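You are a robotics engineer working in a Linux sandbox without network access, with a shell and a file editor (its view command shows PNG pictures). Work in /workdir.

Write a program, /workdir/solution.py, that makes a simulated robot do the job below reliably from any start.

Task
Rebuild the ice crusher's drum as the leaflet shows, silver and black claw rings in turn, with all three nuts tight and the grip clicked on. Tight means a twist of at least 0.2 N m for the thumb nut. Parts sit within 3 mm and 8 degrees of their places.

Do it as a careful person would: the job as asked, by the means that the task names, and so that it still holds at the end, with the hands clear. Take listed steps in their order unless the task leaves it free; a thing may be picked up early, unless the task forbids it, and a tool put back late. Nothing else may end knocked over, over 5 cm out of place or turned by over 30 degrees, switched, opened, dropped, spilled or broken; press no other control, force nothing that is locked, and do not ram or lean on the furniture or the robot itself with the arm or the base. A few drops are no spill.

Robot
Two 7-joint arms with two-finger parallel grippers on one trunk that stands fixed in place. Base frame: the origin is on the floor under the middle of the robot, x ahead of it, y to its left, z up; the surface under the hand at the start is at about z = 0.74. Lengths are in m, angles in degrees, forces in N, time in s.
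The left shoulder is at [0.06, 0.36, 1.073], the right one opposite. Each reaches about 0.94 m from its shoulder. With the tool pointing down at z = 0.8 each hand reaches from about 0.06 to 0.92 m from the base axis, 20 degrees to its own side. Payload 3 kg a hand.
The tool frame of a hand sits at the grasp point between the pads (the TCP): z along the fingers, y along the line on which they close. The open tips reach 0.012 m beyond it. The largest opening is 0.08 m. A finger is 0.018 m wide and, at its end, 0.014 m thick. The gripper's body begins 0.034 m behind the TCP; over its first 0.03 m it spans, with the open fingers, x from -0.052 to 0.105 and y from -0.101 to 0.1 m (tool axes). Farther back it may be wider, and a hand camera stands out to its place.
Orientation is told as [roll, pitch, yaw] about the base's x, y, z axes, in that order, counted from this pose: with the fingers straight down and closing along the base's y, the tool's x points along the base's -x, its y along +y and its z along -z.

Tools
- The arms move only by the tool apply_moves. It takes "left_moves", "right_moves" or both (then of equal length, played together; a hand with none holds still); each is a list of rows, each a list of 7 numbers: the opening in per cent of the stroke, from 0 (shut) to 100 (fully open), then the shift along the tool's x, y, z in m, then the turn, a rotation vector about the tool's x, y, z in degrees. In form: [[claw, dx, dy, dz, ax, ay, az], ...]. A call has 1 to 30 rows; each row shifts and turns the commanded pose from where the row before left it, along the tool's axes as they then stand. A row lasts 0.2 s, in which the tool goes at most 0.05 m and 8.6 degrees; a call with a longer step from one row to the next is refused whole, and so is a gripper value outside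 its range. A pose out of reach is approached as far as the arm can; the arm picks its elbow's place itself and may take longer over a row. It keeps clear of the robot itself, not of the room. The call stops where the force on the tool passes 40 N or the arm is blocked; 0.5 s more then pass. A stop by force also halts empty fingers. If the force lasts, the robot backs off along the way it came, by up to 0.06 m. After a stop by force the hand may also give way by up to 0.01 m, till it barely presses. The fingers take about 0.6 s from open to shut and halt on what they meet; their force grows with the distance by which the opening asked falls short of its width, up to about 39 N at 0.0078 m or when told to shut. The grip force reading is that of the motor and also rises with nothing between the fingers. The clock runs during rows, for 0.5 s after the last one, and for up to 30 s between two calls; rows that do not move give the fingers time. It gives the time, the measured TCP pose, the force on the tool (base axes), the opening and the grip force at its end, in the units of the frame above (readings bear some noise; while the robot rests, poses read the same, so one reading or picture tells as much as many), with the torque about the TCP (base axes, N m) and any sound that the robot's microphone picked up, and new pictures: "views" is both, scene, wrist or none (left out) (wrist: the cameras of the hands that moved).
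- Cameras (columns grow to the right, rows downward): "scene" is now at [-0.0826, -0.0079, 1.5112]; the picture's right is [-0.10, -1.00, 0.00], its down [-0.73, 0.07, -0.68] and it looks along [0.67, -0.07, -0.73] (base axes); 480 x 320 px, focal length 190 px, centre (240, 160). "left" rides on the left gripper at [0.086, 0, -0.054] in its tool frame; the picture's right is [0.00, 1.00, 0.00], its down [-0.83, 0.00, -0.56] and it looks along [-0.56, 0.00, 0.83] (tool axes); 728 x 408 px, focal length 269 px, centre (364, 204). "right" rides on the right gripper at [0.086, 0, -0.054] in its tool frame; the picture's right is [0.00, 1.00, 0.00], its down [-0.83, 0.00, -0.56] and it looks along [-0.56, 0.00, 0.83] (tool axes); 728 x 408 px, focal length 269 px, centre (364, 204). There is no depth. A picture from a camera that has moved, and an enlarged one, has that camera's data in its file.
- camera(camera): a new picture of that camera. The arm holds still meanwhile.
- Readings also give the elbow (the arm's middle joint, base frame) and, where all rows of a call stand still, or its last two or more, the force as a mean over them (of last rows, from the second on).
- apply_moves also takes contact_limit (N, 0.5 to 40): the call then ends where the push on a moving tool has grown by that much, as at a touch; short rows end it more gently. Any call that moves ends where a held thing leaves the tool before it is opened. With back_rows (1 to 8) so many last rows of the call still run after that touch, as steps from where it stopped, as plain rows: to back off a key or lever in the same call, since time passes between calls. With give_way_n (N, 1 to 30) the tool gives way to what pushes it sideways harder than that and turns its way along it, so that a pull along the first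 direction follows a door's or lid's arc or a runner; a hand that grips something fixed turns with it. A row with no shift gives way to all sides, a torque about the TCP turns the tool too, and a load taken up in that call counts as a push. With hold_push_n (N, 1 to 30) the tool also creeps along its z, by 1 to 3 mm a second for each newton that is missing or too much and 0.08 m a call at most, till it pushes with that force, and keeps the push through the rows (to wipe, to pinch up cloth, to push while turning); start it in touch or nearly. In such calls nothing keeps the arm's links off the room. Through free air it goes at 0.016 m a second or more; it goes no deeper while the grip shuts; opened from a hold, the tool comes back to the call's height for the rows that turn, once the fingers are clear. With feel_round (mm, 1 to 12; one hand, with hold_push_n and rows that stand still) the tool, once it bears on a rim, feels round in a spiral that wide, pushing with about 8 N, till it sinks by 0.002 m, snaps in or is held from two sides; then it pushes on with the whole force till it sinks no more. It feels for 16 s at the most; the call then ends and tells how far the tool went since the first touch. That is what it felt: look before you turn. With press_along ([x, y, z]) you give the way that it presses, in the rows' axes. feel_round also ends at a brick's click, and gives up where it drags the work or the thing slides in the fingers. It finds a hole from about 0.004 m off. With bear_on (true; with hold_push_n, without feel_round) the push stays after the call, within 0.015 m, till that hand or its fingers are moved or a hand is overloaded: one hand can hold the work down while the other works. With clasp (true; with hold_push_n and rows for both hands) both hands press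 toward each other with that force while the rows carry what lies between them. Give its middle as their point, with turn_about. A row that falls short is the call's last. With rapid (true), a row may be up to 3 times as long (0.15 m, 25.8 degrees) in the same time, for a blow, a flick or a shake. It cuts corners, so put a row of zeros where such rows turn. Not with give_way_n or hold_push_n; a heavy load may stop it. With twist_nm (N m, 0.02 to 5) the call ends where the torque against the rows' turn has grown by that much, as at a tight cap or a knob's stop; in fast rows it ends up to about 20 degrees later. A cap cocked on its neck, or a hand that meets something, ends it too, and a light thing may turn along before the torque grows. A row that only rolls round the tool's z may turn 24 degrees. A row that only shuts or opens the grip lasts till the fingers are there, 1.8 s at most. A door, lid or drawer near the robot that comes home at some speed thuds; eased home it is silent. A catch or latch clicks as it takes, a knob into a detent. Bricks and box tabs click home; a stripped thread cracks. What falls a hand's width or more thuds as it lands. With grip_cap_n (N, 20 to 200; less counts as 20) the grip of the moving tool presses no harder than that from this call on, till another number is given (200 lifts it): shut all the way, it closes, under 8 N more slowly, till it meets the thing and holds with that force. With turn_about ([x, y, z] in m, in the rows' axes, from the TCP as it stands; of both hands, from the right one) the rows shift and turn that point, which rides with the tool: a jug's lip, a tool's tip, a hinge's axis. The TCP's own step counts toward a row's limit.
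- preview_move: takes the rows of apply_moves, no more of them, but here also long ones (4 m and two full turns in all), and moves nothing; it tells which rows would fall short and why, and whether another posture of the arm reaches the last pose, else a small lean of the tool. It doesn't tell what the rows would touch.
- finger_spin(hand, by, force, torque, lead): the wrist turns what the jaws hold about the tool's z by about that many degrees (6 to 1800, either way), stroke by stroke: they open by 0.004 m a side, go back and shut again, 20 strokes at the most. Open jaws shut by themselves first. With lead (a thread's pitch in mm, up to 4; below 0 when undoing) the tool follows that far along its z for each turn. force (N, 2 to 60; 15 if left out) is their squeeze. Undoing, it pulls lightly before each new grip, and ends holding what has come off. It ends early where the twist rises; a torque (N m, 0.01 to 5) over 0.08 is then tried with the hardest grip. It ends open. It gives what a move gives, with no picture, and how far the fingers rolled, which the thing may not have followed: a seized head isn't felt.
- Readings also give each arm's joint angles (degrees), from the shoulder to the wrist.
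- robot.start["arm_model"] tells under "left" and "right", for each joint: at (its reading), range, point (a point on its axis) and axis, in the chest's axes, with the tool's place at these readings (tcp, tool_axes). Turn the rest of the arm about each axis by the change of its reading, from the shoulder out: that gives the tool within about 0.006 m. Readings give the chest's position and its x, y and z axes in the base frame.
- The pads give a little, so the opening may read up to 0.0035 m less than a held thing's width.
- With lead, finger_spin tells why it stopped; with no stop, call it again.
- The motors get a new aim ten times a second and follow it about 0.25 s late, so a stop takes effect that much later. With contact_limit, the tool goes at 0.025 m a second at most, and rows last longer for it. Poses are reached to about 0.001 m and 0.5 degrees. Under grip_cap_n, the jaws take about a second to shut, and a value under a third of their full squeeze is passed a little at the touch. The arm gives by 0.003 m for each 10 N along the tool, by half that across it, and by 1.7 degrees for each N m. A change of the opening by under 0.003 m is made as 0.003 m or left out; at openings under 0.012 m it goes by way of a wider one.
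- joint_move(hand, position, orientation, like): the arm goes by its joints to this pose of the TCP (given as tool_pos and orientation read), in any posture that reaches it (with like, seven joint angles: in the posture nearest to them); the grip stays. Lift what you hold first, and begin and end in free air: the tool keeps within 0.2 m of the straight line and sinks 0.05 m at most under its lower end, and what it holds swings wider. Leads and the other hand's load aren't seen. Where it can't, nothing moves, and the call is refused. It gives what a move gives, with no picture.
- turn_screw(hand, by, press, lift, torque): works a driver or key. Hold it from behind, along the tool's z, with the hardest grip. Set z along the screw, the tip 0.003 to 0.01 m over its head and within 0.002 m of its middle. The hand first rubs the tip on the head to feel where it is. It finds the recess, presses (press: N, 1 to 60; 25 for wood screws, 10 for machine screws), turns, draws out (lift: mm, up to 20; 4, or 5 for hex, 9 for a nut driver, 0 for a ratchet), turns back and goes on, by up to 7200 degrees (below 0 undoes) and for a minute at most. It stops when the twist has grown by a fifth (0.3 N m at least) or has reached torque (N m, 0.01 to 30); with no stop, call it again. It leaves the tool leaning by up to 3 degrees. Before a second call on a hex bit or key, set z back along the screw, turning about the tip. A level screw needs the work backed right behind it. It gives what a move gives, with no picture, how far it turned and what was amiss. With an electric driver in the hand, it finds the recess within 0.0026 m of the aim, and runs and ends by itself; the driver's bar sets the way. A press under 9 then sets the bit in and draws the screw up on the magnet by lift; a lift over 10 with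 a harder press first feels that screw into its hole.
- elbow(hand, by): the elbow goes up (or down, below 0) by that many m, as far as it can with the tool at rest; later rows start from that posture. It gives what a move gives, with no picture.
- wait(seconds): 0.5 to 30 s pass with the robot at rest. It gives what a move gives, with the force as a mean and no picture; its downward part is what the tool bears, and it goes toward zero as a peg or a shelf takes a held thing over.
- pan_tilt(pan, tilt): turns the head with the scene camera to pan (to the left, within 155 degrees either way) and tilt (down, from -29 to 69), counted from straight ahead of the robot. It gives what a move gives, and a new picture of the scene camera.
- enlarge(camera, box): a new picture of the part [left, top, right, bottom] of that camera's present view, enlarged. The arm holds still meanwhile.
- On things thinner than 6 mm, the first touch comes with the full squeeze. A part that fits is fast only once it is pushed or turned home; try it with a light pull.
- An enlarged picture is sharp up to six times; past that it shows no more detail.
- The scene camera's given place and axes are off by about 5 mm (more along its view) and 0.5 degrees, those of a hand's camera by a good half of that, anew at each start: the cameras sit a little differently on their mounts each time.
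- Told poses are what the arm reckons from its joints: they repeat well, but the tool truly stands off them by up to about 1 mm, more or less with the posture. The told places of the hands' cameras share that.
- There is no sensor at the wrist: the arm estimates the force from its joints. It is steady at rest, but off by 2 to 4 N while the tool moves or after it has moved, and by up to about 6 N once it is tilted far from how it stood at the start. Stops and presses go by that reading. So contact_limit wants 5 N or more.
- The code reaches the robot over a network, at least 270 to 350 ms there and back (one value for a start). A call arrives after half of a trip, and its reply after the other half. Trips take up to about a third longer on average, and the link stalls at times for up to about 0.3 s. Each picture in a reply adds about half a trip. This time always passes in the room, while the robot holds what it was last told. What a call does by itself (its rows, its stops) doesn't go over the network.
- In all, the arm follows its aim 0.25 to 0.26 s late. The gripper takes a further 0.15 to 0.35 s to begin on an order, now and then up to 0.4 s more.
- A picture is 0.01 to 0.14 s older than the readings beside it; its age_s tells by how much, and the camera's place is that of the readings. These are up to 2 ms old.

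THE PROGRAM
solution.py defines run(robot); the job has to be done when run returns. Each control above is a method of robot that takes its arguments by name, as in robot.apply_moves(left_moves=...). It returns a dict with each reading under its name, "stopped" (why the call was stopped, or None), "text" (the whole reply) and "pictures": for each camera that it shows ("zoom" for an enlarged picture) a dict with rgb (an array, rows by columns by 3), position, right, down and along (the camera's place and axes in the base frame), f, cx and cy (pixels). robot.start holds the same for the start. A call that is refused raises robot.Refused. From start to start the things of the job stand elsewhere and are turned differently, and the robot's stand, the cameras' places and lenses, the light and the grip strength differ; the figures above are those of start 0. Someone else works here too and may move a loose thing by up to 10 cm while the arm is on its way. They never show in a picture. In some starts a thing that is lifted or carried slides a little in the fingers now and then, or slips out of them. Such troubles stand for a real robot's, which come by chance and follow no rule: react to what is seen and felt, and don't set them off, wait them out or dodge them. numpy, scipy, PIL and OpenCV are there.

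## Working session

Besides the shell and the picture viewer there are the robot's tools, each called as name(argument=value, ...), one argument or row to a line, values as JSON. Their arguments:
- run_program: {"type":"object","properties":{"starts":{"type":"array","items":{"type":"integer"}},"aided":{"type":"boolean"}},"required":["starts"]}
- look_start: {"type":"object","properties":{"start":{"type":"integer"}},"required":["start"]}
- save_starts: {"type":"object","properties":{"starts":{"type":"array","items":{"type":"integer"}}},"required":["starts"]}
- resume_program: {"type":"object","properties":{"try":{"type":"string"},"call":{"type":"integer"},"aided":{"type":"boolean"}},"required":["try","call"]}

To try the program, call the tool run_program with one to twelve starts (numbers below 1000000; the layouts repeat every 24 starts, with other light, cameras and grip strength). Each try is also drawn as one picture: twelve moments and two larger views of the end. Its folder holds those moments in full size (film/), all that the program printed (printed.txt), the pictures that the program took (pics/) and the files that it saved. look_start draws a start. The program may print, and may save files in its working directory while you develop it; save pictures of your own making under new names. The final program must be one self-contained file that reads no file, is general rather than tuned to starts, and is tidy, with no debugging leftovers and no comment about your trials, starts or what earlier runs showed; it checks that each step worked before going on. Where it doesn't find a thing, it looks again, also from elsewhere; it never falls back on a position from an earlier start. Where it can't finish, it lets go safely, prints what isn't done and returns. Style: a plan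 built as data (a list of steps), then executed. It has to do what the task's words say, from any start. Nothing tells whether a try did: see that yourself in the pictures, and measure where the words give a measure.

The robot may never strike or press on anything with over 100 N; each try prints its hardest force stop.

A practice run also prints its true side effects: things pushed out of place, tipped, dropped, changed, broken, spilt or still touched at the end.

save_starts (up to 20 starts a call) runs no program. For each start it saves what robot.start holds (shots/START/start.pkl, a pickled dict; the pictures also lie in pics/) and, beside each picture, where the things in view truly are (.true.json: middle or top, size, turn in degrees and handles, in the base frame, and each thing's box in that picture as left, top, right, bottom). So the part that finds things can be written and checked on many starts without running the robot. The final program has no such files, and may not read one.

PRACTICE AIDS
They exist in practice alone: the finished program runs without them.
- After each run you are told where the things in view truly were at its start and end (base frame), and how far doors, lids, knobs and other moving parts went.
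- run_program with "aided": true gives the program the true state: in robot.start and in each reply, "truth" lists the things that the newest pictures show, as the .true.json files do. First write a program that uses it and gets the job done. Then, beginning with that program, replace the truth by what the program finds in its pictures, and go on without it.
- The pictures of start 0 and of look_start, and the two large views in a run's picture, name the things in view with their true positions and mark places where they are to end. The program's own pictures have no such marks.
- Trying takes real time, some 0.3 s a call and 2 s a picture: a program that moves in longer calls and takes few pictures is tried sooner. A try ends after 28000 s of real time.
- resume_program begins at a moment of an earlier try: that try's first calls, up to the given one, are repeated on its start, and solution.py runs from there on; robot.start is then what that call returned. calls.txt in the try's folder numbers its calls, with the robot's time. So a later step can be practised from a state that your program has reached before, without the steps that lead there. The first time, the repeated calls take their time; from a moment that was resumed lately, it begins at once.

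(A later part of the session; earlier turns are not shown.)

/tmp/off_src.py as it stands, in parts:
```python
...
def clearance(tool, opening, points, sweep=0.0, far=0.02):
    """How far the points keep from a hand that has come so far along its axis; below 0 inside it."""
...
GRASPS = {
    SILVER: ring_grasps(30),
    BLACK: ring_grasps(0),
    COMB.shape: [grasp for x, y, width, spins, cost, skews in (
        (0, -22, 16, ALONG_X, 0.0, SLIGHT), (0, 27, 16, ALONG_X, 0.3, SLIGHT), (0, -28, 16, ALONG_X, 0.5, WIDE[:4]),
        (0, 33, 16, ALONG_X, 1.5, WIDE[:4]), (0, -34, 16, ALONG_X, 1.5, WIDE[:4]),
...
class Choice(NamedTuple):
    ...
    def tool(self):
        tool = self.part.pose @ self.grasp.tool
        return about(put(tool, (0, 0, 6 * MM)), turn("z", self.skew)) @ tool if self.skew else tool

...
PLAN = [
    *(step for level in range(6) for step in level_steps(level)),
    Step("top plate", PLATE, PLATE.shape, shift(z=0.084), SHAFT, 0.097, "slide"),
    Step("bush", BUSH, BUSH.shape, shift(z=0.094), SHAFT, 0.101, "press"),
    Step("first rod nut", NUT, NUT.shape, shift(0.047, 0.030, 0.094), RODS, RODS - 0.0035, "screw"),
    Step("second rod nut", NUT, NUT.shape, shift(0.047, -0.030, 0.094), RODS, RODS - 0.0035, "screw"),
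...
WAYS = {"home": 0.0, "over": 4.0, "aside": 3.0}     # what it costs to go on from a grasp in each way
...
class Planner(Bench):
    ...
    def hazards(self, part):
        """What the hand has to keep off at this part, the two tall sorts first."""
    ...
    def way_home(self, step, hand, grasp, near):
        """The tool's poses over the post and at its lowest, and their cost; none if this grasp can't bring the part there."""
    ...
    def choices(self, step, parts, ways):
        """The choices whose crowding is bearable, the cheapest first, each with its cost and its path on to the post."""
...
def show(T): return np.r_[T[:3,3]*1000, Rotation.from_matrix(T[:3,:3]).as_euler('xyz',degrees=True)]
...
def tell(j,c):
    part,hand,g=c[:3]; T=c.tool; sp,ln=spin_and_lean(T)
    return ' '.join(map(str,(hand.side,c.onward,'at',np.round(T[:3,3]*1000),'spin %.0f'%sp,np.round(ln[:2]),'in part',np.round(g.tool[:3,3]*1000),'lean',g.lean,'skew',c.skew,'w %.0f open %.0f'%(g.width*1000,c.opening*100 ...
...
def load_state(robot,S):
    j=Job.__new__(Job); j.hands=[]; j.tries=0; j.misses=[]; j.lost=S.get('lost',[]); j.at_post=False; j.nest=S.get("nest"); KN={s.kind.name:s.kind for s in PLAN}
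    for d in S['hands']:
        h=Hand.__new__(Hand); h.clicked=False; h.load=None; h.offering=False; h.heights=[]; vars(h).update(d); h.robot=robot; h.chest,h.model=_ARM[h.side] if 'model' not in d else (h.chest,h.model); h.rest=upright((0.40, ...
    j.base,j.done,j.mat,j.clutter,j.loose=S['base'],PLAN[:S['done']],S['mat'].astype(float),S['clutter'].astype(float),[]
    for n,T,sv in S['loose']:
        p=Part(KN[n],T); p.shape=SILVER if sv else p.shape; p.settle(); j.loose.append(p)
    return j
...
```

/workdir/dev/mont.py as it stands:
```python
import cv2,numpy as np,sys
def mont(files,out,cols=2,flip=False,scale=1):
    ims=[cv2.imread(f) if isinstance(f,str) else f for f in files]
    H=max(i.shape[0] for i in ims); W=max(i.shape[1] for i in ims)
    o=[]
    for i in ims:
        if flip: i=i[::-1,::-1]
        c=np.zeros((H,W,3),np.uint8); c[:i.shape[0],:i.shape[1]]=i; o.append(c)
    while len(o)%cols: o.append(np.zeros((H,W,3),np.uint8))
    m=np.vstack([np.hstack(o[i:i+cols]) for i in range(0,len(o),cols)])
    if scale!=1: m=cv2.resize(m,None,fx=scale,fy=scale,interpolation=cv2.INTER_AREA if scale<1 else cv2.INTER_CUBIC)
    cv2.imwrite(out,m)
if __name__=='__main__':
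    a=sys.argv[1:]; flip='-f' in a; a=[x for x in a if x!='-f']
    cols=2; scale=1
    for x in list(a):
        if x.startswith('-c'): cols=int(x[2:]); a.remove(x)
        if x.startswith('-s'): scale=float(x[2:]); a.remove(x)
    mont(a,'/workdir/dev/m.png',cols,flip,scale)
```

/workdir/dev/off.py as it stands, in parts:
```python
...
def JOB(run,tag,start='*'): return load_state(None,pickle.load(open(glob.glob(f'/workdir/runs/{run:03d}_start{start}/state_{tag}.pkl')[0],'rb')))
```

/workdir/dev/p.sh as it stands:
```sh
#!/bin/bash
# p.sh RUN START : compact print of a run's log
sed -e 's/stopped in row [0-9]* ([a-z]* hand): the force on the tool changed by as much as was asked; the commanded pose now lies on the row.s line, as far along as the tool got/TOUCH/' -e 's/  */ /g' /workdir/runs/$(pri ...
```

View /workdir/runs/030_start28/film.png

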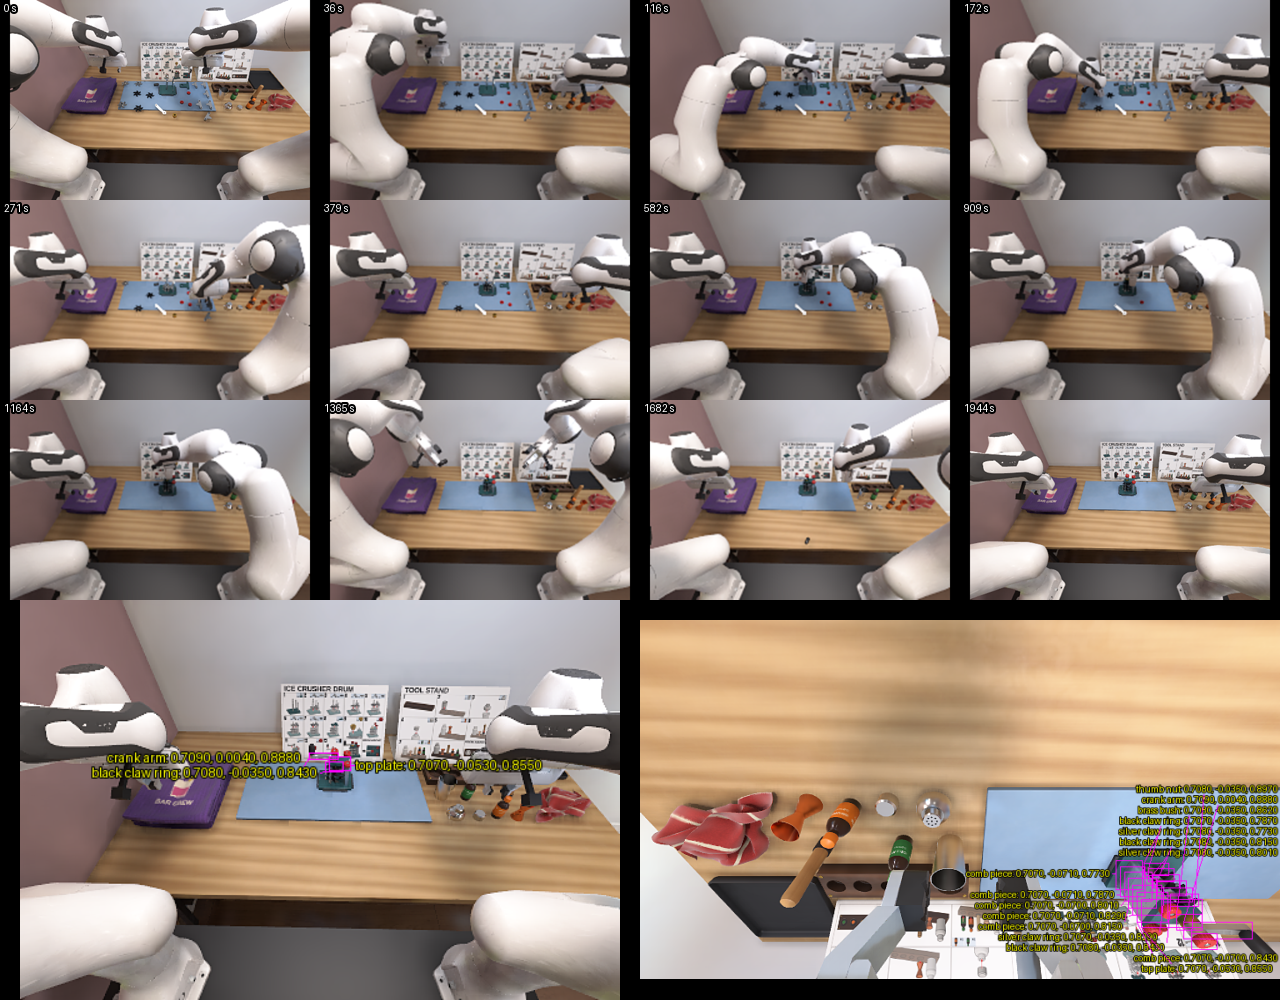

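```bash
cd /workdir; dev/p.sh 30 28 190 | grep -n -A14 "s grip: " | head -40; echo; dev/p.sh 30 30 190 | grep -B8 "did not get at" ; echo; dev/p.sh 30 32 190 | grep -B8 "did not get at"
```

```text
154:1318s grip: left aside at [763. 61. 771.] spin -119 [-12. 7.] in part [ 0. 7. 35.] lean 75 skew -42 w 22 open 58 crowd 0.9 
155- inspect 0.85 [ 762.3 66.9 762.92 -89.54 3.14 -166.92] 
156:1325s grip: left over at [764. 63. 770.] spin -119 [-13. 7.] in part [0. 7. 4.] lean 105 skew -42 w 22 open 58 crowd 1.1 
157- inspect 0.89 [762.02 66.88 762.68 89.54 0.35 12.95] 
158- inhand 0.44 [ 4.2 1.17 -5.32 10.19 -20.49 -0.44] w 21.1
159- inhand 0.50 [ 1.08 0.17 -0.89 2.03 -0.49 -0.5 ] w 20.7
160- inhand 0.40 [ 0.32 -3.35 -7.03 -1.25 14.84 -12.5 ] w 44.5
161- ! l 1380s [ 523.3 21.4 1028.7] F [-1.2 0.4 3. ] w 28.2 heard: thud stopped in row 1 (right hand): the held thing left the tool; the commanded pose is now the measured one
162- inhand 0.18 [-11.15 -4.14 -1.71 -0.28 20.97 -10.21] w 0.0
163-grip: the part is not to be seen in the hand
164- base 0.49 [708.08 -35.94 765.43 0.28 -0.2 -90.68]
165- base 0.69 [706.58 -34.6 873.46 -0.89 0.91 -91.04]
166- check 0.31 [ 2.02 -1.02 2.28 2.12 -16.82 -0.89]
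167- base 0.72 [706.63 -34.9 766.07 -0.05 0.01 -90.28]
168- base 0.71 [706.96 -35.1 873.23 -0.29 0.23 -91.3 ]
169- check 0.22 [1.32 0.88 0.46 1.45 6.78 0.93]
170- base 0.82 [707.07 -33.74 767.05 0.12 -0.11 -90.55]
--
181:1839s grip: left over at [284. -30. 756.] spin -24 [-1. -1.] in part [ 0. 5. 12.] lean 90 skew 0 w 22 open 34 crowd 0.0 
182- inspect 0.91 [306.81 -41.76 751.38 -90.03 -1.32 66.6 ] 
183:1855s grip: right over at [296. -37. 756.] spin 157 [-0. -0.] in part [ 0. 5. 12.] lean 90 skew 0 w 22 open 34 crowd 0.3 
184- inspect 0.97 [ 306.9 -41.88 750.48 90.16 12.43 -113.41] 
185- inhand 0.91 [ 1.35 0.53 -0.03 -0.23 0. 0.89] w 21.1
186- inhand 0.94 [-0.25 0.01 0.16 0.58 0.02 -0.36] w 20.7
187- inhand 0.94 [-0.44 -0.06 0.19 0.15 0.14 0.47] w 44.9
188- inhand 0.78 [-0.2 -0.01 -0.52 0.96 3.63 0.4 ] w 20.7
189- base 0.35 [707.1 -35.11 767.63 -0.08 -0.22 -90.52]
190- base 0.70 [706.77 -33.6 873.47 -0.08 0.69 -91.32]
191- on post at 117.6
192- ! l 1936s [709.7 45.9 936.1] F [-0.9 0.4 3.2] w 0.0 heard: snap TOUCH
193- check 0.83 [ 0.72 0.5 -0.51 0.27 -0.75 2.1 ]
194-The drum is rebuilt.

 inhand 0.80 [-1.17 0.79 0.24 0.11 -0.21 0.01] w 23.6
 base 0.73 [706.89 -36.09 765.7 0. -0.02 -90.11]
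 on post at 86.7
 check 0.69 [ 0.81 0.14 -0.36 0.02 -0.01 -0.08]
410s comb 5: right home at [ 693. -343. 771.] spin 17 [-0. -0.] in part [ 0. 27. 19.] lean 0 skew 15 w 16 open 33 crowd 1.1 
 inspect 0.94 [ 666.18 -343.9 752.53 -0.22 0.13 -88.11] 
 ! r 420s [ 693.6 -344.1 776.2] F [0.4 0.6 1.8] w 33.5 TOUCH
 ! r 422s [ 693.8 -342.7 775.8] F [0.8 1.3 3.5] w 33.8 TOUCH
comb 5: the fingers did not get at the comb
--
 inhand 0.85 [-1.15 0.59 0.3 0.1 0.04 -0.06] w 23.6
 base 0.77 [706.68 -36.24 765.34 -0.03 -0. -90.15]
 on post at 85.8
 check 0.77 [ 0.74 0.46 -0.68 0.04 -0.07 0.01]
576s comb 6: right home at [ 693. -343. 771.] spin 17 [-0. -0.] in part [ 0. 27. 19.] lean 0 skew 15 w 16 open 33 crowd 0.9 
 inspect 0.92 [ 666.07 -344.32 752.44 -0.25 0.21 -88.4 ] 
 ! r 586s [ 693. -344.1 776.1] F [2.6 1.6 4.2] w 33.5 TOUCH
 ! r 587s [ 692.9 -341.8 774.6] F [2.2 1.6 4.2] w 33.5 TOUCH
comb 6: the fingers did not get at the comb
--
 base 0.74 [708.12 -36.91 765.21 0.28 -0.06 -90.32]
 inhand 0.78 [-0.2 -0.02 0.18 -0.02 0.4 0.11] w 16.1
 on post at 71.0
 check 0.90 [ 0.45 -0.58 0.12 -0.04 -0.06 -0.1 ]
706s top plate: right home at [ 791. -208. 767.] spin -0 [0. 0.] in part [47. 30. 14.] lean 0 skew 0 w 18 open 30 crowd 0.5 
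 inspect 0.89 [ 761.13 -161.65 752.14 -0.05 0.09 -90.17] 
 ! r 722s [ 791.4 -208.9 774.6] F [1.6 2. 2.4] w 30.4 TOUCH
 ! r 723s [ 791.8 -208.7 774.3] F [3.1 1.3 2.9] w 30.1 TOUCH
top plate: the fingers did not get at the top plate

 push 10 {} [ 737.9 -131.4 887.9] -> [ 737.5 -131.5 868.1] [-2.2 -1. 1.7] 
 inhand 0.83 [-0.03 -0.07 -0.16 -0.48 1.2 0.2 ] w 16.2
 on post at 71.3
 check 0.93 [-0.45 -0.09 1.04 -0.85 -0.03 0.09]
519s top plate: right home at [ 648. -249. 767.] spin 93 [ 0. -0.] in part [47. 30. 14.] lean 0 skew 0 w 18 open 30 crowd 0.5 
 inspect 0.91 [ 694.07 -216.8 751.37 0.07 0.01 -177.32] 
 ! r 530s [ 648.5 -248.8 774.4] F [-0.4 -1.4 2.3] w 30.2 TOUCH
 ! r 531s [ 648.9 -248.8 774.5] F [0.9 0. 0.7] w 30.2 TOUCH
top plate: the fingers did not get at the top plate
```

```bash
cd /workdir; dev/p.sh 30 26 190 | grep -B10 -A3 "heard: thud" | head -40; echo; dev/p.sh 30 32 190 | grep -B10 -A3 "heard: thud" | head -40; cat dev/trace.py; cat dev/p.sh
```

```text
 on post at 87.6
 check 0.67 [ 0.33 -0.19 -0.09 0.05 -0.03 1.52]
206s comb 1: right home at [ 666. -172. 766.] spin 99 [ 0. -0.] in part [ 0. -28. 14.] lean 0 skew 0 w 16 open 28 crowd 0.0 
 inspect 0.95 [ 661.9 -144.82 752.28 0.01 0.17 8.8 ] 
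 inhand 0.79 [ 1.67 -0.23 -0.28 -0.47 0.04 -0.52] w 16.4
 base 0.76 [707.4 66.7 765.39 -0.15 0.01 -90.01]
 ! r 231s [680.2 19.3 883. ] F [-1.2 -2.8 -0.9] w 16.4 TOUCH
 push 10 {} [680.2 19.3 883. ] -> [680.9 18.7 859.9] [-1.5 -3.5 2.7] 
 inhand 0.80 [ 0.08 -0.04 -0.02 -0.16 -0.53 0.16] w 16.4
 on post at 90.6
 ! r 239s [681.9 18.1 868.9] F [-0.6 -1.1 -1.5] w 22.4 heard: thud
 check 0.90 [-0.42 0.5 1.12 -0.15 0.22 -0. ]
247s black ring 2: left home at [667. 257. 771.] spin -42 [ 0. -0.] in part [ 0. 0. 18.] lean 0 skew 0 w 26 open 38 crowd 0.0 
 inspect 0.88 [668.05 257.18 751.27 0.19 -0.07 47.31] shade -1.42

 on post at 86.5
 check 0.66 [-0.65 0.42 -0.07 0.13 0.18 -0.24]
114s comb 1: right home at [ 451. -301. 754.] spin 61 [-0. -0.] in part [ 0. -28. 14.] lean 0 skew 0 w 16 open 28 crowd 0.0 
 inspect 0.90 [ 464.55 -276.98 739.78 -0.3 -0.13 -28.95] 
 inhand 0.85 [ 1.86 -0.47 -0.13 -0.34 -0.04 -0.21] w 16.2
 base 0.77 [708.44 -83.27 765.39 0.01 -0.05 -89.88]
 ! r 140s [ 681.3 -131.6 882.8] F [ 1.4 -0.3 -0.8] w 16.2 TOUCH
 push 10 {} [ 681.3 -131.6 882.8] -> [ 682.2 -131.8 860.2] [ 0. -0.3 1.8] 
 inhand 0.76 [-0.03 0.01 -0.03 0.08 0.74 -0.1 ] w 16.2
 on post at 90.9
 ! r 148s [ 682.6 -132.9 870. ] F [-0.4 0.1 -1. ] w 22.4 heard: thud
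 check 0.89 [ 0.24 0.26 1.07 -0.24 0.31 -0.22]
150s black ring 2: right home at [554. 57. 771.] spin 91 [ 0. -0.] in part [ 0. 0. 18.] lean 0 skew 0 w 26 open 38 crowd 0.0 
 inspect 0.87 [555.01 56.86 750.66 -0.06 0.04 1.15] shade -2.20

# ---- tracing (dev only)
_log=[]; _Fit=Fit; _fits=[]
class Fit(_Fit):
    def __init__(s,*a,**k):
        super().__init__(*a,**k); _fits.append(s); del _fits[:-120]
def _now(job): return max(h.reply['time_s'] for h in job.hands)
def _wrap(cls,name,after):
    f=getattr(cls,name)
    def g(self,*a,**k):
        del _fits[:]
        try: r=f(self,*a,**k)
        except Trouble as t:
            if name in ('inspect','in_hand'): after(self,None,*a,**k)
            raise
        after(self,r,*a,**k); return r
    setattr(cls,name,g)
def _best(T=None):
    c=[f for f in _fits if T is not None and np.allclose(f.pose,T)]
    return c[-1] if c else max(_fits,key=lambda f:f.score)
def _snapfit(n,f): snap(n,f.views[0],[(f.shape,f.pose)])
def _ins(j,r,hand,part,*a):
    f=_best(part.pose); _snapfit('inspect',f); print('  inspect %.2f'%f.score,show(f.pose),'shade %.2f'%part.shade(f.views[0]) if part.kind is RING else '')
_held=[None]
def _inh(j,r,hand,*a):
    f=_best(); _snapfit('inhand',f); print('  inhand %.2f'%f.score,show(inv(f.views[0].tool)@f.pose@inv(_held[0])),'w %.1f'%(hand.width*1000))
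_ih=Bench.in_hand
def _ih2(j,hand,*a): _held[0]=hand.load.pose; return _ih(j,hand,*a)
Bench.in_hand=_ih2
def _fb(j,r,step,hand,*a):
    for sh in (BASE,CRANK.shape):
        c=[f for f in _fits if f.shape is sh]
        if c: f=max(c,key=lambda f:f.score); _snapfit('base',f); print('  base %.2f'%f.score,show(f.pose))
def _ck(j,r,step,hand,seat,*a):
    f=_best(r); _snapfit('check',f); print('  check %.2f'%f.score,show(inv(seat)@f.pose))
def _po(j,r,step,hand,*a): print('  on post at %.1f'%((step.seat[2,3]+(inv(r)@hand.carried)[2,3])*1000))
def _sd(j,r,hand): print('%.0fs set down'%_now(j),r.kind.name,show(r.pose),'tool',show(hand.pose@DOWN))
def _hb(j,r): print('%.0fs holds base'%_now(j),show(r.carried),r.force)
def _rn(j,r,*a): print('%.0fs renested'%_now(j),show(j.base))
def _pa(j,r,step,*a):
    pass
def tell(j,c):
    part,hand,g=c[:3]; T=c.tool; sp,ln=spin_and_lean(T)
    return ' '.join(map(str,(hand.side,c.onward,'at',np.round(T[:3,3]*1000),'spin %.0f'%sp,np.round(ln[:2]),'in part',np.round(g.tool[:3,3]*1000),'lean',g.lean,'skew',c.skew,'w %.0f open %.0f'%(g.width*1000,c.opening*1000),'crowd %.1f'%crowding(T,c.opening,j.hazards(part)),'' if c.push is None else np.round(c.push*1000))))
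def _ch(j,r,step,*a,**k): print('%.0fs %s:'%(_now(j),step.name),tell(j,r) if r else 'NO CHOICE')
def _sv(j,r,*a,**k):
    print('survey %.0fs'%_now(j),show(j.base),len(j.loose),'of',len(PLAN)-len(j.done),'dark',np.round(sorted(p.darkest for p in j.loose if p.kind is RING),1),*['\n    NEW %s%s %s tilt %.0f m%.2f%s'%(p.kind.name,'S' if p.shape is SILVER else '',np.round(put(inv(j.base),p.middle)*1000),angle(p.pose[:3,2],UP),p.merit,' STRAY' if p in j.strays() else '') for p in j.loose if _before and not any(q.shape is p.shape and np.linalg.norm(q.middle-p.middle)<0.005 for q in _before)])
    im=np.full((640,1200,3),255,np.uint8); px=lambda p:(int((0.6-p[1])*1000),int((1.0-p[0])*1000))
    for p in j.mat: cv2.circle(im,px(p),1,(255,230,210),-1)
    for p in j.clutter[np.argsort(j.clutter[:,2])]: cv2.circle(im,px(p),3,cv2.applyColorMap(np.uint8([[min(255,(p[2]-0.74)*1500)]]),cv2.COLORMAP_TURBO)[0,0].tolist(),-1)
    for q in j.loose+j.built():
        for p in q.points(): cv2.circle(im,px(p),1,(150,150,150) if q.shape is SILVER else (0,0,0),-1)
    _n[0]+=1; cv2.imwrite('d%03d_map.jpg'%_n[0],im)
def _cal(h,r): f=_best(); _snapfit('pads',f); print('mount',h.side,show(h.mount),'%.2f'%f.score)
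for n,a in (('inspect',_ins),('in_hand',_inh),('find_seat',_fb),('on_post',_ck),('put_on',_po),('set_down',_sd),('hold_base',_hb),('nestle',_rn),('choose',_ch),('survey',_sv)): _wrap(next(c for c in Job.__mro__ if n in vars(c)),n,a)
_wrap(Hand,'calibrate',_cal)
_calls=[0]; _read=Hand.read
def _rd(h,reply):
    _read(h,reply)
    if reply.get('stopped') and 'fingers rolled' not in reply['text'] or 'thud' in reply['text'] or 'heard' in reply['text'] or 'crack' in reply['text']:
        print('   !',h.side[0],'%.0fs'%reply['time_s'],h.pose[:3,3]*1000,'F',h.force,'w %.1f'%(h.width*1000),re.sub(r'stopped in row.*changed by as much.*got','TOUCH',' '.join(extra(reply)))[:260])
    ey=h.sign*reply[h.side+'_elbow'][1]
    if ey>0.47 or 'leant' in reply['text']: print('   ! elbow',h.side[0],'%.0fs'%reply['time_s'],'%.3f'%ey,h.joints,'leant' in reply['text'])
    return reply
Hand.read=_rd
_fp=find_parts
def find_parts(views,*a,**k):
    _n[0]+=1; pickle.dump([(v.rgb,v.camera,v.told,v.f,v.centre) for v in views],open('d%03d_views.pkl'%_n[0],'wb')); return _fp(views,*a,**k)
_ARM={'left':(np.array([0,0,1.073]),dict(at=[5.48,-8.67,4.8,125.17,0.8,63.47,9.85],range=[[-164,164],[-99,99],[-164,164],[6,174],[-164,164],[-33,179],[-209,119]],point=[[0.06,0.36,0.0],[0.06,0.36,0.0],[0.0126,0.3646,0.3124],[0.0928,0.3499,0.3248],[0.4674,0.2836,0.2271],[0.4674,0.2836,0.2271],[0.5541,0.2685,0.1201]],axis=[[0,0,-1.0],[0.0955,0.9954,0],[0.1501,-0.0144,-0.9886],[0.1775,0.984,0.0126],[-0.8815,0.1533,0.4466],[0.1714,0.9852,0.0001],[-0.0001,-0.0001,1.0]],tcp=[0.5541,0.2685,0.0201],tool_axes=[[-1.0,0.0004,-0.0001],[0.0004,1.0,0.0001],[0.0001,0.0001,-1.0]])),
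'right':(np.array([0,0,1.073]),dict(at=[13.58,3.97,5.02,115.19,-0.39,60.83,18.78],range=[[-164,164],[-99,99],[-164,164],[6,174],[-164,164],[-33,179],[-209,119]],point=[[0.06,-0.36,0.0],[0.06,-0.36,0.0],[0.0813,-0.3549,0.3152],[0.1593,-0.3286,0.3096],[0.515,-0.2082,0.1946],[0.515,-0.2082,0.1946],[0.5984,-0.1799,0.0876]],axis=[[0,0,1.0],[-0.2348,0.972,0],[0.0673,0.0163,0.9976],[-0.3187,0.9478,0.0061],[0.8269,0.2812,-0.487],[-0.3219,0.9468,0.0001],[0.0003,0.0002,-1.0]],tcp=[0.5984,-0.1799,-0.0124],tool_axes=[[-1.0,0.0001,-0.0003],[0.0001,1.0,0.0002],[0.0003,0.0002,-1.0]]))}
def save_state(j,tag): pickle.dump(_state(j),open('state_%s.pkl'%tag,'wb'))
def _state(j):
    return dict(at_post=j.at_post,tries=j.tries,lost=getattr(j,'lost',[]),nest=j.nest,base=j.base,done=len(j.done),mat=j.mat.astype(np.float32),clutter=j.clutter.astype(np.float32),loose=[(p.kind.name,p.pose,p.shape is SILVER) for p in j.loose],
      hands=[{k:v for k,v in vars(h).items() if k not in('robot','reply','load')} for h in j.hands],t=_now(j))
def load_state(robot,S):
    j=Job.__new__(Job); j.hands=[]; j.tries=0; j.misses=[]; j.lost=S.get('lost',[]); j.at_post=False; j.nest=S.get("nest"); KN={s.kind.name:s.kind for s in PLAN}
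    for d in S['hands']:
        h=Hand.__new__(Hand); h.clicked=False; h.load=None; h.offering=False; h.heights=[]; vars(h).update(d); h.robot=robot; h.chest,h.model=_ARM[h.side] if 'model' not in d else (h.chest,h.model); h.rest=upright((0.40, 0.42 * h.sign, 1.03)); h.reply={'time_s':S['t'],h.side+'_elbow':[0,0.36*h.sign,1.4]}; j.hands.append(h)
    j.base,j.done,j.mat,j.clutter,j.loose=S['base'],PLAN[:S['done']],S['mat'].astype(float),S['clutter'].astype(float),[]
    for n,T,sv in S['loose']:
        p=Part(KN[n],T); p.shape=SILVER if sv else p.shape; p.settle(); j.loose.append(p)
    return j
_mv=Hand.move
def _move(h,*goals,**k):
    r=_mv(h,*goals,**k)
    if r=='it fell short': print('   ! short',h.side[0],'%.0fs'%h.reply['time_s'],show(h.pose@DOWN),'goal',show(goals[-1]@DOWN),h.joints,' '.join(extra(h.reply))[:400])
    return r
Hand.move=_move
_push=Hand.push
def _pu(h,n,*a,**k):
    z=h.pose[:3,3]*1000; _push(h,n,*a,**k); print('   push',n,k,z,'->',h.pose[:3,3]*1000,h.force,' '.join(extra(h.reply))[:200])
Hand.push=_pu
_spin=Hand.spin
def _sp(h,*a):
    r=_spin(h,*a); print('   spin %.0fs'%h.reply['time_s'],h.pose[:3,3]*1000,h.reply[h.side+'_torque'],' '.join(extra(h.reply))[:200]); return r
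Hand.spin=_sp
_do=Job.do
def _d(j,step): _do(j,step); save_state(j,'%02d'%len(j.done))
Job.do=_d
_att=Job.attempt
def _a(j,*a,**k):
    if j.tries: save_state(j,'%02d_t%d'%(len(j.done),j.tries))
    try: _att(j,*a,**k)
    except Trouble: raise
    except Exception:
        import traceback; print(traceback.format_exc(limit=-4)); raise
Job.attempt=_a
import warnings; warnings.simplefilter('ignore')
_truth=[]; _call=Hand.call
def _cl(h,control,**a):
    r=_call(h,control,**a)
    if control=='camera' and r.get('truth'): _truth.append(r['truth'])
    return r
Hand.call=_cl
_fp2=_fp
def find_parts(views,wanted,*a):
    _n[0]+=1
    pickle.dump(dict(views=[(cv2.imencode('.png',v.rgb)[1],v.camera,v.told,v.f,v.centre) for v in views],truth=_truth[-len(views):],wanted={k.name:n for k,n in wanted.items()},
        state=_state(_job[0])),open('d%03d_views.pkl'%_n[0],'wb'))
    return _fp2(views,wanted,*a)
_job=[None]; _srv=Bench.survey
_before=[]
def _srv2(j,*a,**k): _job[0]=j; _before[:]=j.loose; return _srv(j,*a,**k)
Bench.survey=_srv2

_scr=scrutinised
def scrutinised(part,views,others):
    _n[0]+=1
    pickle.dump(dict(views=[(cv2.imencode('.png',v.rgb)[1],v.camera,v.told,v.f,v.centre) for v in views],kind=part.kind.name,pose=part.pose,truth=_truth[-1:]),open('d%03d_close.pkl'%_n[0],'wb'))
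    r=_scr(part,views,others); f=_fits[-1]; _snapfit('scrut',f)
    print('  scrutiny',part.kind.name,np.round(part.middle*1000),'tilt %.0f merit %.2f ->'%(angle(part.pose[:3,2],UP),part.merit),np.round(put(f.pose,part.shape.middle)*1000),'tilt %.0f score %.2f'%(angle(f.pose[:3,2],UP),np.mean([x.score for x in _fits[-len(views):]])),'ok' if r else 'NO')
    return r
#!/bin/bash
# p.sh RUN START : compact print of a run's log
sed -e 's/stopped in row [0-9]* ([a-z]* hand): the force on the tool changed by as much as was asked; the commanded pose now lies on the row.s line, as far along as the tool got/TOUCH/' -e 's/  */ /g' /workdir/runs/$(printf %03d $1)_start$2/printed.txt | cut -c1-${3:-220}
```

```bash
cd /workdir/runs/030_start28; ls | grep -E "inhand|inspect" | tail -14; ls; 
```

```text
d080_inspect.jpg
d081_inhand.jpg
d084_inspect.jpg
d085_inspect.jpg
d086_inhand.jpg
d087_inhand.jpg
d088_inhand.jpg
d089_inhand.jpg
d117_inspect.jpg
d118_inspect.jpg
d119_inhand.jpg
d120_inhand.jpg
d121_inhand.jpg
d122_inhand.jpg
calls.txt
d001_pads.jpg
d002_pads.jpg
d003_views.pkl
d004_map.jpg
d005_inspect.jpg
d006_inhand.jpg
d007_base.jpg
d008_check.jpg
d009_inspect.jpg
d010_inhand.jpg
d011_base.jpg
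d012_inhand.jpg
d013_check.jpg
d014_inspect.jpg
d015_inhand.jpg
d016_base.jpg
d017_check.jpg
d018_inspect.jpg
d019_inhand.jpg
d020_base.jpg
d021_inhand.jpg
d022_check.jpg
d023_inspect.jpg
d024_inhand.jpg
d025_base.jpg
d026_check.jpg
d027_inspect.jpg
d028_inhand.jpg
d029_base.jpg
d030_inhand.jpg
d031_check.jpg
d032_inspect.jpg
d033_inhand.jpg
d034_base.jpg
d035_check.jpg
d036_inspect.jpg
d037_inhand.jpg
d038_base.jpg
d039_inhand.jpg
d040_check.jpg
d041_inspect.jpg
d042_inhand.jpg
d043_base.jpg
d044_check.jpg
d045_inspect.jpg
d046_inhand.jpg
d047_base.jpg
d048_inhand.jpg
d049_check.jpg
d050_inspect.jpg
d051_inhand.jpg
d052_base.jpg
d053_check.jpg
d054_inspect.jpg
d055_inhand.jpg
d056_base.jpg
d057_inhand.jpg
d058_check.jpg
d059_inspect.jpg
d060_inhand.jpg
d061_base.jpg
d062_inhand.jpg
d063_check.jpg
d064_inspect.jpg
d065_inhand.jpg
d066_base.jpg
d067_check.jpg
d068_inspect.jpg
d069_inhand.jpg
d070_base.jpg
d071_check.jpg
d072_inspect.jpg
d073_inhand.jpg
d074_base.jpg
d075_check.jpg
d076_inspect.jpg
d077_inhand.jpg
d078_base.jpg
d079_check.jpg
d080_inspect.jpg
d081_inhand.jpg
d082_base.jpg
d083_check.jpg
d084_inspect.jpg
d085_inspect.jpg
d086_inhand.jpg
d087_inhand.jpg
d088_inhand.jpg
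d089_inhand.jpg
d090_base.jpg
d091_base.jpg
d092_check.jpg
d093_base.jpg
d094_base.jpg
d095_check.jpg
d096_base.jpg
d097_base.jpg
d098_check.jpg
d099_views.pkl
d100_close.pkl
d101_scrut.jpg
d102_close.pkl
d103_scrut.jpg
d104_close.pkl
d105_scrut.jpg
d106_views.pkl
d107_close.pkl
d108_scrut.jpg
d109_close.pkl
d110_scrut.jpg
d111_close.pkl
d112_scrut.jpg
d113_close.pkl
d114_scrut.jpg
d115_views.pkl
d116_map.jpg
d117_inspect.jpg
d118_inspect.jpg
d119_inhand.jpg
d120_inhand.jpg
d121_inhand.jpg
d122_inhand.jpg
d123_base.jpg
d124_base.jpg
d125_check.jpg
film
film.png
pics
printed.txt
solution.py
state_01.pkl
state_02.pkl
state_03.pkl
state_04.pkl
state_05.pkl
state_06.pkl
state_07.pkl
state_08.pkl
state_09.pkl
state_10.pkl
state_11.pkl
state_12.pkl
state_13.pkl
state_14.pkl
state_15.pkl
state_16.pkl
state_17.pkl
state_18.pkl
state_18_t1.pkl
state_19.pkl
```

```bash
cd /workdir/runs/030_start28; python3 -c "
import cv2,numpy as np
ims=[cv2.resize(cv2.imread(f),(640,359)) for f in ['d085_inspect.jpg','d086_inhand.jpg','d087_inhand.jpg','d088_inhand.jpg']]
cv2.imwrite('/tmp/m.png',np.vstack([np.hstack(ims[:2]),np.hstack(ims[2:])]))"
```

```text
(no output)
```

View /tmp/m.png

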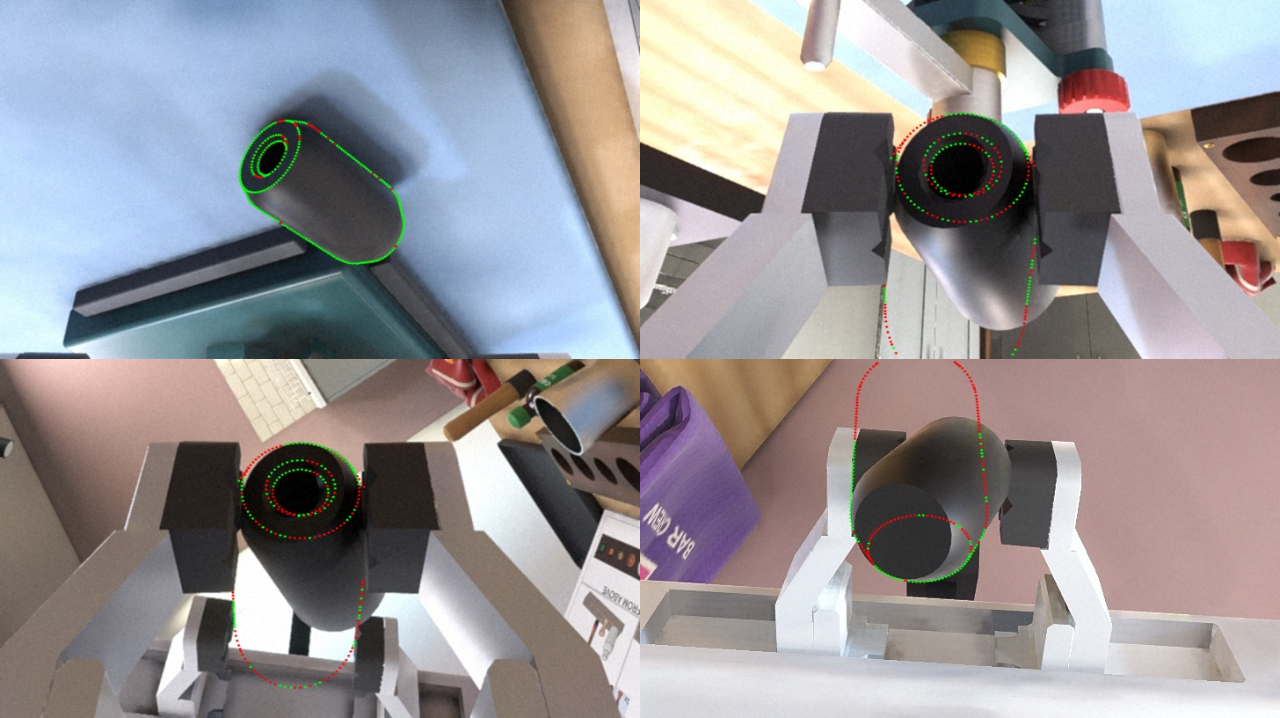

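```bash
cd /workdir/dev; cat off.py; grep -n "enlarge" ../runs/030_start28/calls.txt | awk '{print}' | sed -n 80,95p | cut -c1-160; ls ../runs/030_start28/pics | wc -l; ls ../runs/030_start28/pics | sed -n 1,10p
```

```text
import sys,glob
sys.path.insert(0,'/workdir/dev')
src=''.join(open(f'/workdir/{f}.py').read() for f in 'src/a_geom src/b_vision src/c_parts src/d_hand src/e_find src/f_grasp src/g_job dev/dbg dev/trace'.split())
open('/tmp/off_src.py','w').write(src); exec(compile(src,'/tmp/off_src.py','exec'))
from mont import mont
def JOB(run,tag,start='*'): return load_state(None,pickle.load(open(glob.glob(f'/workdir/runs/{run:03d}_start{start}/state_{tag}.pkl')[0],'rb')))
375:375 1090.9 s enlarge
376:376 1091.5 s enlarge
388:388 1296.4 s enlarge
393:393 1325.6 s enlarge
396:396 1340.9 s enlarge
402:402 1351.7 s enlarge
409:409 1369.0 s enlarge
411:411 1371.6 s enlarge
423:423 1397.8 s enlarge
427:427 1408.0 s enlarge
428:428 1408.7 s enlarge
429:429 1409.6 s enlarge
430:430 1410.2 s enlarge
432:432 1414.5 s enlarge
433:433 1415.1 s enlarge
434:434 1416.0 s enlarge
394
000_left.json
000_left.png
000_right.json
000_right.png
000_scene.json
000_scene.png
005_zoom.json
005_zoom.png
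010_zoom.json
010_zoom.png
```

```bash
cd /workdir/dev; cat > t50.py <<'E'
from off import *
for s in (26,32):
    j=load_state(None,pickle.load(open(f'/workdir/runs/030_start{s}/state_01.pkl','rb')))
    step=PLAN[1]; parts=[p for p in j.loose if p.shape is step.shape]
    print('==',s)
    for cost,c,home in islice(j.choices(step,parts,WAYS),8):
        print('%.1f'%cost,tell(j,c), 'rise %.0f'%((home[1][2,3]-c.grasp.tool[2,3]-j.base[2,3])*1000) if home else '')
    hand=j.hands[1]
    rs=[]
    for g in GRASPS[step.shape]:
        if g.lean<=30:
            p,c=j.way_home(step,hand,g,hand.aim)
            if p: rs.append((round((p[1][2,3]-g.tool[2,3]-j.base[2,3])*1000),np.round(g.tool[:3,3]*1000).tolist(),g.lean,np.round(g.tool[:3,2],2).tolist(),round(c,1)))
    for r in sorted(rs)[:14]: print(r)
E
python3 t50.py
```

```text
== 26
0.7 right home at [ 666. -172.  766.] spin 99 [ 0. -0.] in part [  0. -28.  14.] lean 0 skew 0 w 16 open 28 crowd 0.0  rise 61
0.7 right home at [ 745. -170.  766.] spin 4 [0. 0.] in part [  0. -28.  14.] lean 0 skew 0 w 16 open 28 crowd 0.0  rise 61
0.8 right home at [ 745. -239.  766.] spin -3 [-0. -0.] in part [  0. -28.  14.] lean 0 skew 0 w 16 open 28 crowd 0.0  rise 61
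0.8 right home at [ 666. -172.  767.] spin 99 [ 0. -0.] in part [  0. -28.  15.] lean 0 skew 0 w 16 open 28 crowd 0.0  rise 60
0.8 right home at [ 745. -170.  767.] spin 4 [0. 0.] in part [  0. -28.  15.] lean 0 skew 0 w 16 open 28 crowd 0.0  rise 60
0.8 right home at [ 745. -239.  767.] spin -3 [-0. -0.] in part [  0. -28.  15.] lean 0 skew 0 w 16 open 28 crowd 0.0  rise 60
0.8 right home at [553. -80. 766.] spin -4 [0. 0.] in part [  0. -28.  14.] lean 0 skew 0 w 16 open 28 crowd 0.0  rise 61
0.8 right home at [ 666. -172.  769.] spin 99 [ 0. -0.] in part [  0. -28.  16.] lean 0 skew 0 w 16 open 28 crowd 0.0  rise 58
(0, [8.0, -0.0, 13.0], 30, [-0.5, 0.0, -0.87], np.float64(0.0))
(0, [9.0, -0.0, 14.0], 30, [-0.5, 0.0, -0.87], np.float64(0.0))
(0, [10.0, -0.0, 15.0], 30, [-0.5, 0.0, -0.87], np.float64(0.0))
(0, [11.0, -0.0, 17.0], 30, [-0.5, 0.0, -0.87], np.float64(0.0))
(2, [8.0, -0.0, 11.0], 30, [-0.5, 0.0, -0.87], np.float64(0.0))
(7, [6.0, -0.0, 10.0], 30, [-0.5, 0.0, -0.87], np.float64(0.0))
(28, [-0.0, -40.0, 17.0], 30, [0.0, 0.5, -0.87], np.float64(0.1))
(31, [-0.0, -39.0, 15.0], 30, [0.0, 0.5, -0.87], np.float64(0.1))
(32, [-0.0, -38.0, 14.0], 30, [0.0, 0.5, -0.87], np.float64(0.1))
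(34, [-0.0, -38.0, 13.0], 30, [0.0, 0.5, -0.87], np.float64(0.1))
(35, [-0.0, -40.0, 17.0], 30, [0.0, 0.5, -0.87], np.float64(0.0))
(38, [-0.0, -39.0, 15.0], 30, [0.0, 0.5, -0.87], np.float64(0.0))
(38, [-0.0, -37.0, 11.0], 30, [0.0, 0.5, -0.87], np.float64(0.1))
(39, [-0.0, -38.0, 14.0], 30, [0.0, 0.5, -0.87], np.float64(0.0))
== 32
0.7 right home at [ 451. -301.  754.] spin 61 [-0. -0.] in part [  0. -28.  14.] lean 0 skew 0 w 16 open 28 crowd 0.0  rise 61
0.8 right home at [ 451. -301.  755.] spin 61 [-0. -0.] in part [  0. -28.  15.] lean 0 skew 0 w 16 open 28 crowd 0.0  rise 60
0.8 right home at [ 478. -392.  754.] spin 116 [-0.  0.] in part [  0. -28.  14.] lean 0 skew 0 w 16 open 28 crowd 0.0  rise 61
0.8 right home at [ 478. -392.  755.] spin 116 [-0.  0.] in part [  0. -28.  15.] lean 0 skew 0 w 16 open 28 crowd 0.0  rise 60
0.8 right home at [ 451. -301.  757.] spin 61 [-0. -0.] in part [  0. -28.  16.] lean 0 skew 0 w 16 open 28 crowd 0.0  rise 58
0.8 right home at [ 478. -392.  757.] spin 116 [-0.  0.] in part [  0. -28.  16.] lean 0 skew 0 w 16 open 28 crowd 0.0  rise 58
0.9 right home at [ 451. -301.  759.] spin 61 [-0. -0.] in part [  0. -28.  19.] lean 0 skew 0 w 16 open 28 crowd 0.0  rise 56
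0.9 right home at [ 478. -392.  759.] spin 116 [-0.  0.] in part [  0. -28.  19.] lean 0 skew 0 w 16 open 28 crowd 0.0  rise 56
(0, [8.0, -0.0, 13.0], 30, [-0.5, 0.0, -0.87], np.float64(0.0))
(0, [9.0, -0.0, 14.0], 30, [-0.5, 0.0, -0.87], np.float64(0.0))
(0, [10.0, -0.0, 15.0], 30, [-0.5, 0.0, -0.87], np.float64(0.0))
(0, [11.0, -0.0, 17.0], 30, [-0.5, 0.0, -0.87], np.float64(0.0))
(2, [8.0, -0.0, 11.0], 30, [-0.5, 0.0, -0.87], np.float64(0.0))
(7, [6.0, -0.0, 10.0], 30, [-0.5, 0.0, -0.87], np.float64(0.0))
(28, [-0.0, -40.0, 17.0], 30, [0.0, 0.5, -0.87], np.float64(0.2))
(31, [-0.0, -39.0, 15.0], 30, [0.0, 0.5, -0.87], np.float64(0.2))
(32, [-0.0, -38.0, 14.0], 30, [0.0, 0.5, -0.87], np.float64(0.2))
(34, [-0.0, -38.0, 13.0], 30, [0.0, 0.5, -0.87], np.float64(0.2))
(35, [-0.0, -40.0, 17.0], 30, [0.0, 0.5, -0.87], np.float64(0.0))
(38, [-0.0, -39.0, 15.0], 30, [0.0, 0.5, -0.87], np.float64(0.0))
(38, [-0.0, -37.0, 11.0], 30, [0.0, 0.5, -0.87], np.float64(0.2))
(39, [-0.0, -38.0, 14.0], 30, [0.0, 0.5, -0.87], np.float64(0.0))
```

```bash
cd /workdir/dev; cat > t51.py <<'E'
from off import *
j=JOB(30,'09',30)
step=PLAN[9]; parts=[p for p in j.loose if p.shape is step.shape]
for p in parts: print(show(p.pose))
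for cost,c,home in islice(j.choices(step,parts,WAYS),12):
    hz=j.hazards(c.part)
    print('%.1f'%cost,tell(j,c),[round(clearance(c.tool,c.opening,h[0],0.06)*1000,1) for h in hz])
E
python3 t51.py; cd ..; dev/p.sh 30 30 170 | grep -A12 "410s comb 5"; grep -n "stopped\|apply" runs/030_start30/calls.txt | awk '$2>415 && $2<424' | cut -c1-300
```

```text
[ 665.89 -343.5   752.08   -0.06   -0.3   -88.15]
[ 762.59 -361.62  752.06    0.08    0.08  167.82]
2.8 right home at [ 693. -343.  771.] spin 17 [-0. -0.] in part [ 0. 27. 19.] lean 0 skew 15 w 16 open 33 crowd 1.1  [np.float64(20.0), np.float64(9.8), np.float64(6.9), np.float64(1.3), np.float64(20.0), np.float64(18.1)]
2.9 right home at [ 699. -342.  766.] spin 17 [-0. -0.] in part [ 0. 33. 14.] lean 0 skew 15 w 16 open 33 crowd 0.1  [np.float64(20.0), np.float64(15.1), np.float64(1.9), np.float64(6.1), np.float64(20.0), np.float64(18.5)]
2.9 right home at [ 693. -343.  769.] spin 17 [-0. -0.] in part [ 0. 27. 16.] lean 0 skew 15 w 16 open 33 crowd 1.3  [np.float64(20.0), np.float64(9.3), np.float64(4.4), np.float64(1.2), np.float64(20.0), np.float64(17.6)]
2.9 right home at [ 699. -342.  767.] spin 17 [-0. -0.] in part [ 0. 33. 15.] lean 0 skew 15 w 16 open 33 crowd 0.1  [np.float64(20.0), np.float64(15.1), np.float64(2.9), np.float64(6.1), np.float64(20.0), np.float64(18.9)]
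2.9 right home at [ 699. -342.  769.] spin 17 [-0. -0.] in part [ 0. 33. 16.] lean 0 skew 15 w 16 open 33 crowd 0.1  [np.float64(20.0), np.float64(15.1), np.float64(4.4), np.float64(6.1), np.float64(20.0), np.float64(19.0)]
3.0 right home at [ 693. -343.  766.] spin 17 [-0. -0.] in part [ 0. 27. 14.] lean 0 skew 15 w 16 open 33 crowd 1.4  [np.float64(20.0), np.float64(9.3), np.float64(1.9), np.float64(1.1), np.float64(20.0), np.float64(17.5)]
3.0 right home at [ 699. -342.  771.] spin 17 [-0. -0.] in part [ 0. 33. 19.] lean 0 skew 15 w 16 open 33 crowd 0.1  [np.float64(20.0), np.float64(15.4), np.float64(6.9), np.float64(6.1), np.float64(20.0), np.float64(19.5)]
3.0 right home at [ 693. -343.  767.] spin 17 [-0. -0.] in part [ 0. 27. 15.] lean 0 skew 15 w 16 open 33 crowd 1.4  [np.float64(20.0), np.float64(9.3), np.float64(2.9), np.float64(1.1), np.float64(20.0), np.float64(17.5)]
3.0 right home at [ 696. -342.  771.] spin 2 [-1. 15.] in part [ 0. 30. 19.] lean 15 skew 0 w 16 open 28 crowd 0.7  [np.float64(20.0), np.float64(11.7), np.float64(5.3), np.float64(5.9), np.float64(20.0), np.float64(20.0)]
3.1 right home at [ 695. -342.  767.] spin 17 [-5. 14.] in part [ 0. 29. 15.] lean 15 skew 15 w 16 open 33 crowd 0.0  [np.float64(20.0), np.float64(20.0), np.float64(1.5), np.float64(1.8), np.float64(20.0), np.float64(17.6)]
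3.2 right home at [ 695. -342.  768.] spin 2 [-1. 15.] in part [ 0. 29. 16.] lean 15 skew 0 w 16 open 28 crowd 1.0  [np.float64(20.0), np.float64(9.5), np.float64(3.0), np.float64(5.5), np.float64(20.0), np.float64(20.0)]
3.2 right home at [ 695. -342.  768.] spin 17 [-5. 14.] in part [ 0. 29. 16.] lean 15 skew 15 w 16 open 33 crowd 0.0  [np.float64(20.0), np.float64(20.0), np.float64(2.9), np.float64(1.9), np.float64(20.0), np.float64(18.0)]
410s comb 5: right home at [ 693. -343. 771.] spin 17 [-0. -0.] in part [ 0. 27. 19.] lean 0 skew 15 w 16 open 33 crowd 1.1 
 inspect 0.94 [ 666.18 -343.9 752.53 -0.22 0.13 -88.11] 
 ! r 420s [ 693.6 -344.1 776.2] F [0.4 0.6 1.8] w 33.5 TOUCH
 ! r 422s [ 693.8 -342.7 775.8] F [0.8 1.3 3.5] w 33.8 TOUCH
comb 5: the fingers did not get at the comb
survey 468s [706.95 -36.17 765.49 0. 0. -90.11] 10 of 10 dark [-2.5]
468s comb 5: right home at [ 768. -340. 771.] spin 78 [-0. -0.] in part [ 0. -22. 19.] lean 0 skew 0 w 16 open 28 crowd 1.5 
 inspect 0.95 [ 763.61 -362.68 752.42 0.31 0.17 167.65] 
 inhand 0.83 [-1.74 -0.43 -0.72 0.47 -0.22 -0.31] w 15.5
 base 0.71 [707.91 -37.04 765.29 0.25 -0.09 -90.35]
 inhand 0.79 [ 0.06 -0.04 -0.09 -0.15 0.14 0.11] w 15.5
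 on post at 87.7
 check 0.87 [ 0.02 0.23 0.54 0.19 -0.65 0.27]
212:212 416.8 s apply_moves
213:213 420.3 s apply_moves
214:214 421.7 s apply_moves
215:215 422.7 s apply_moves
```

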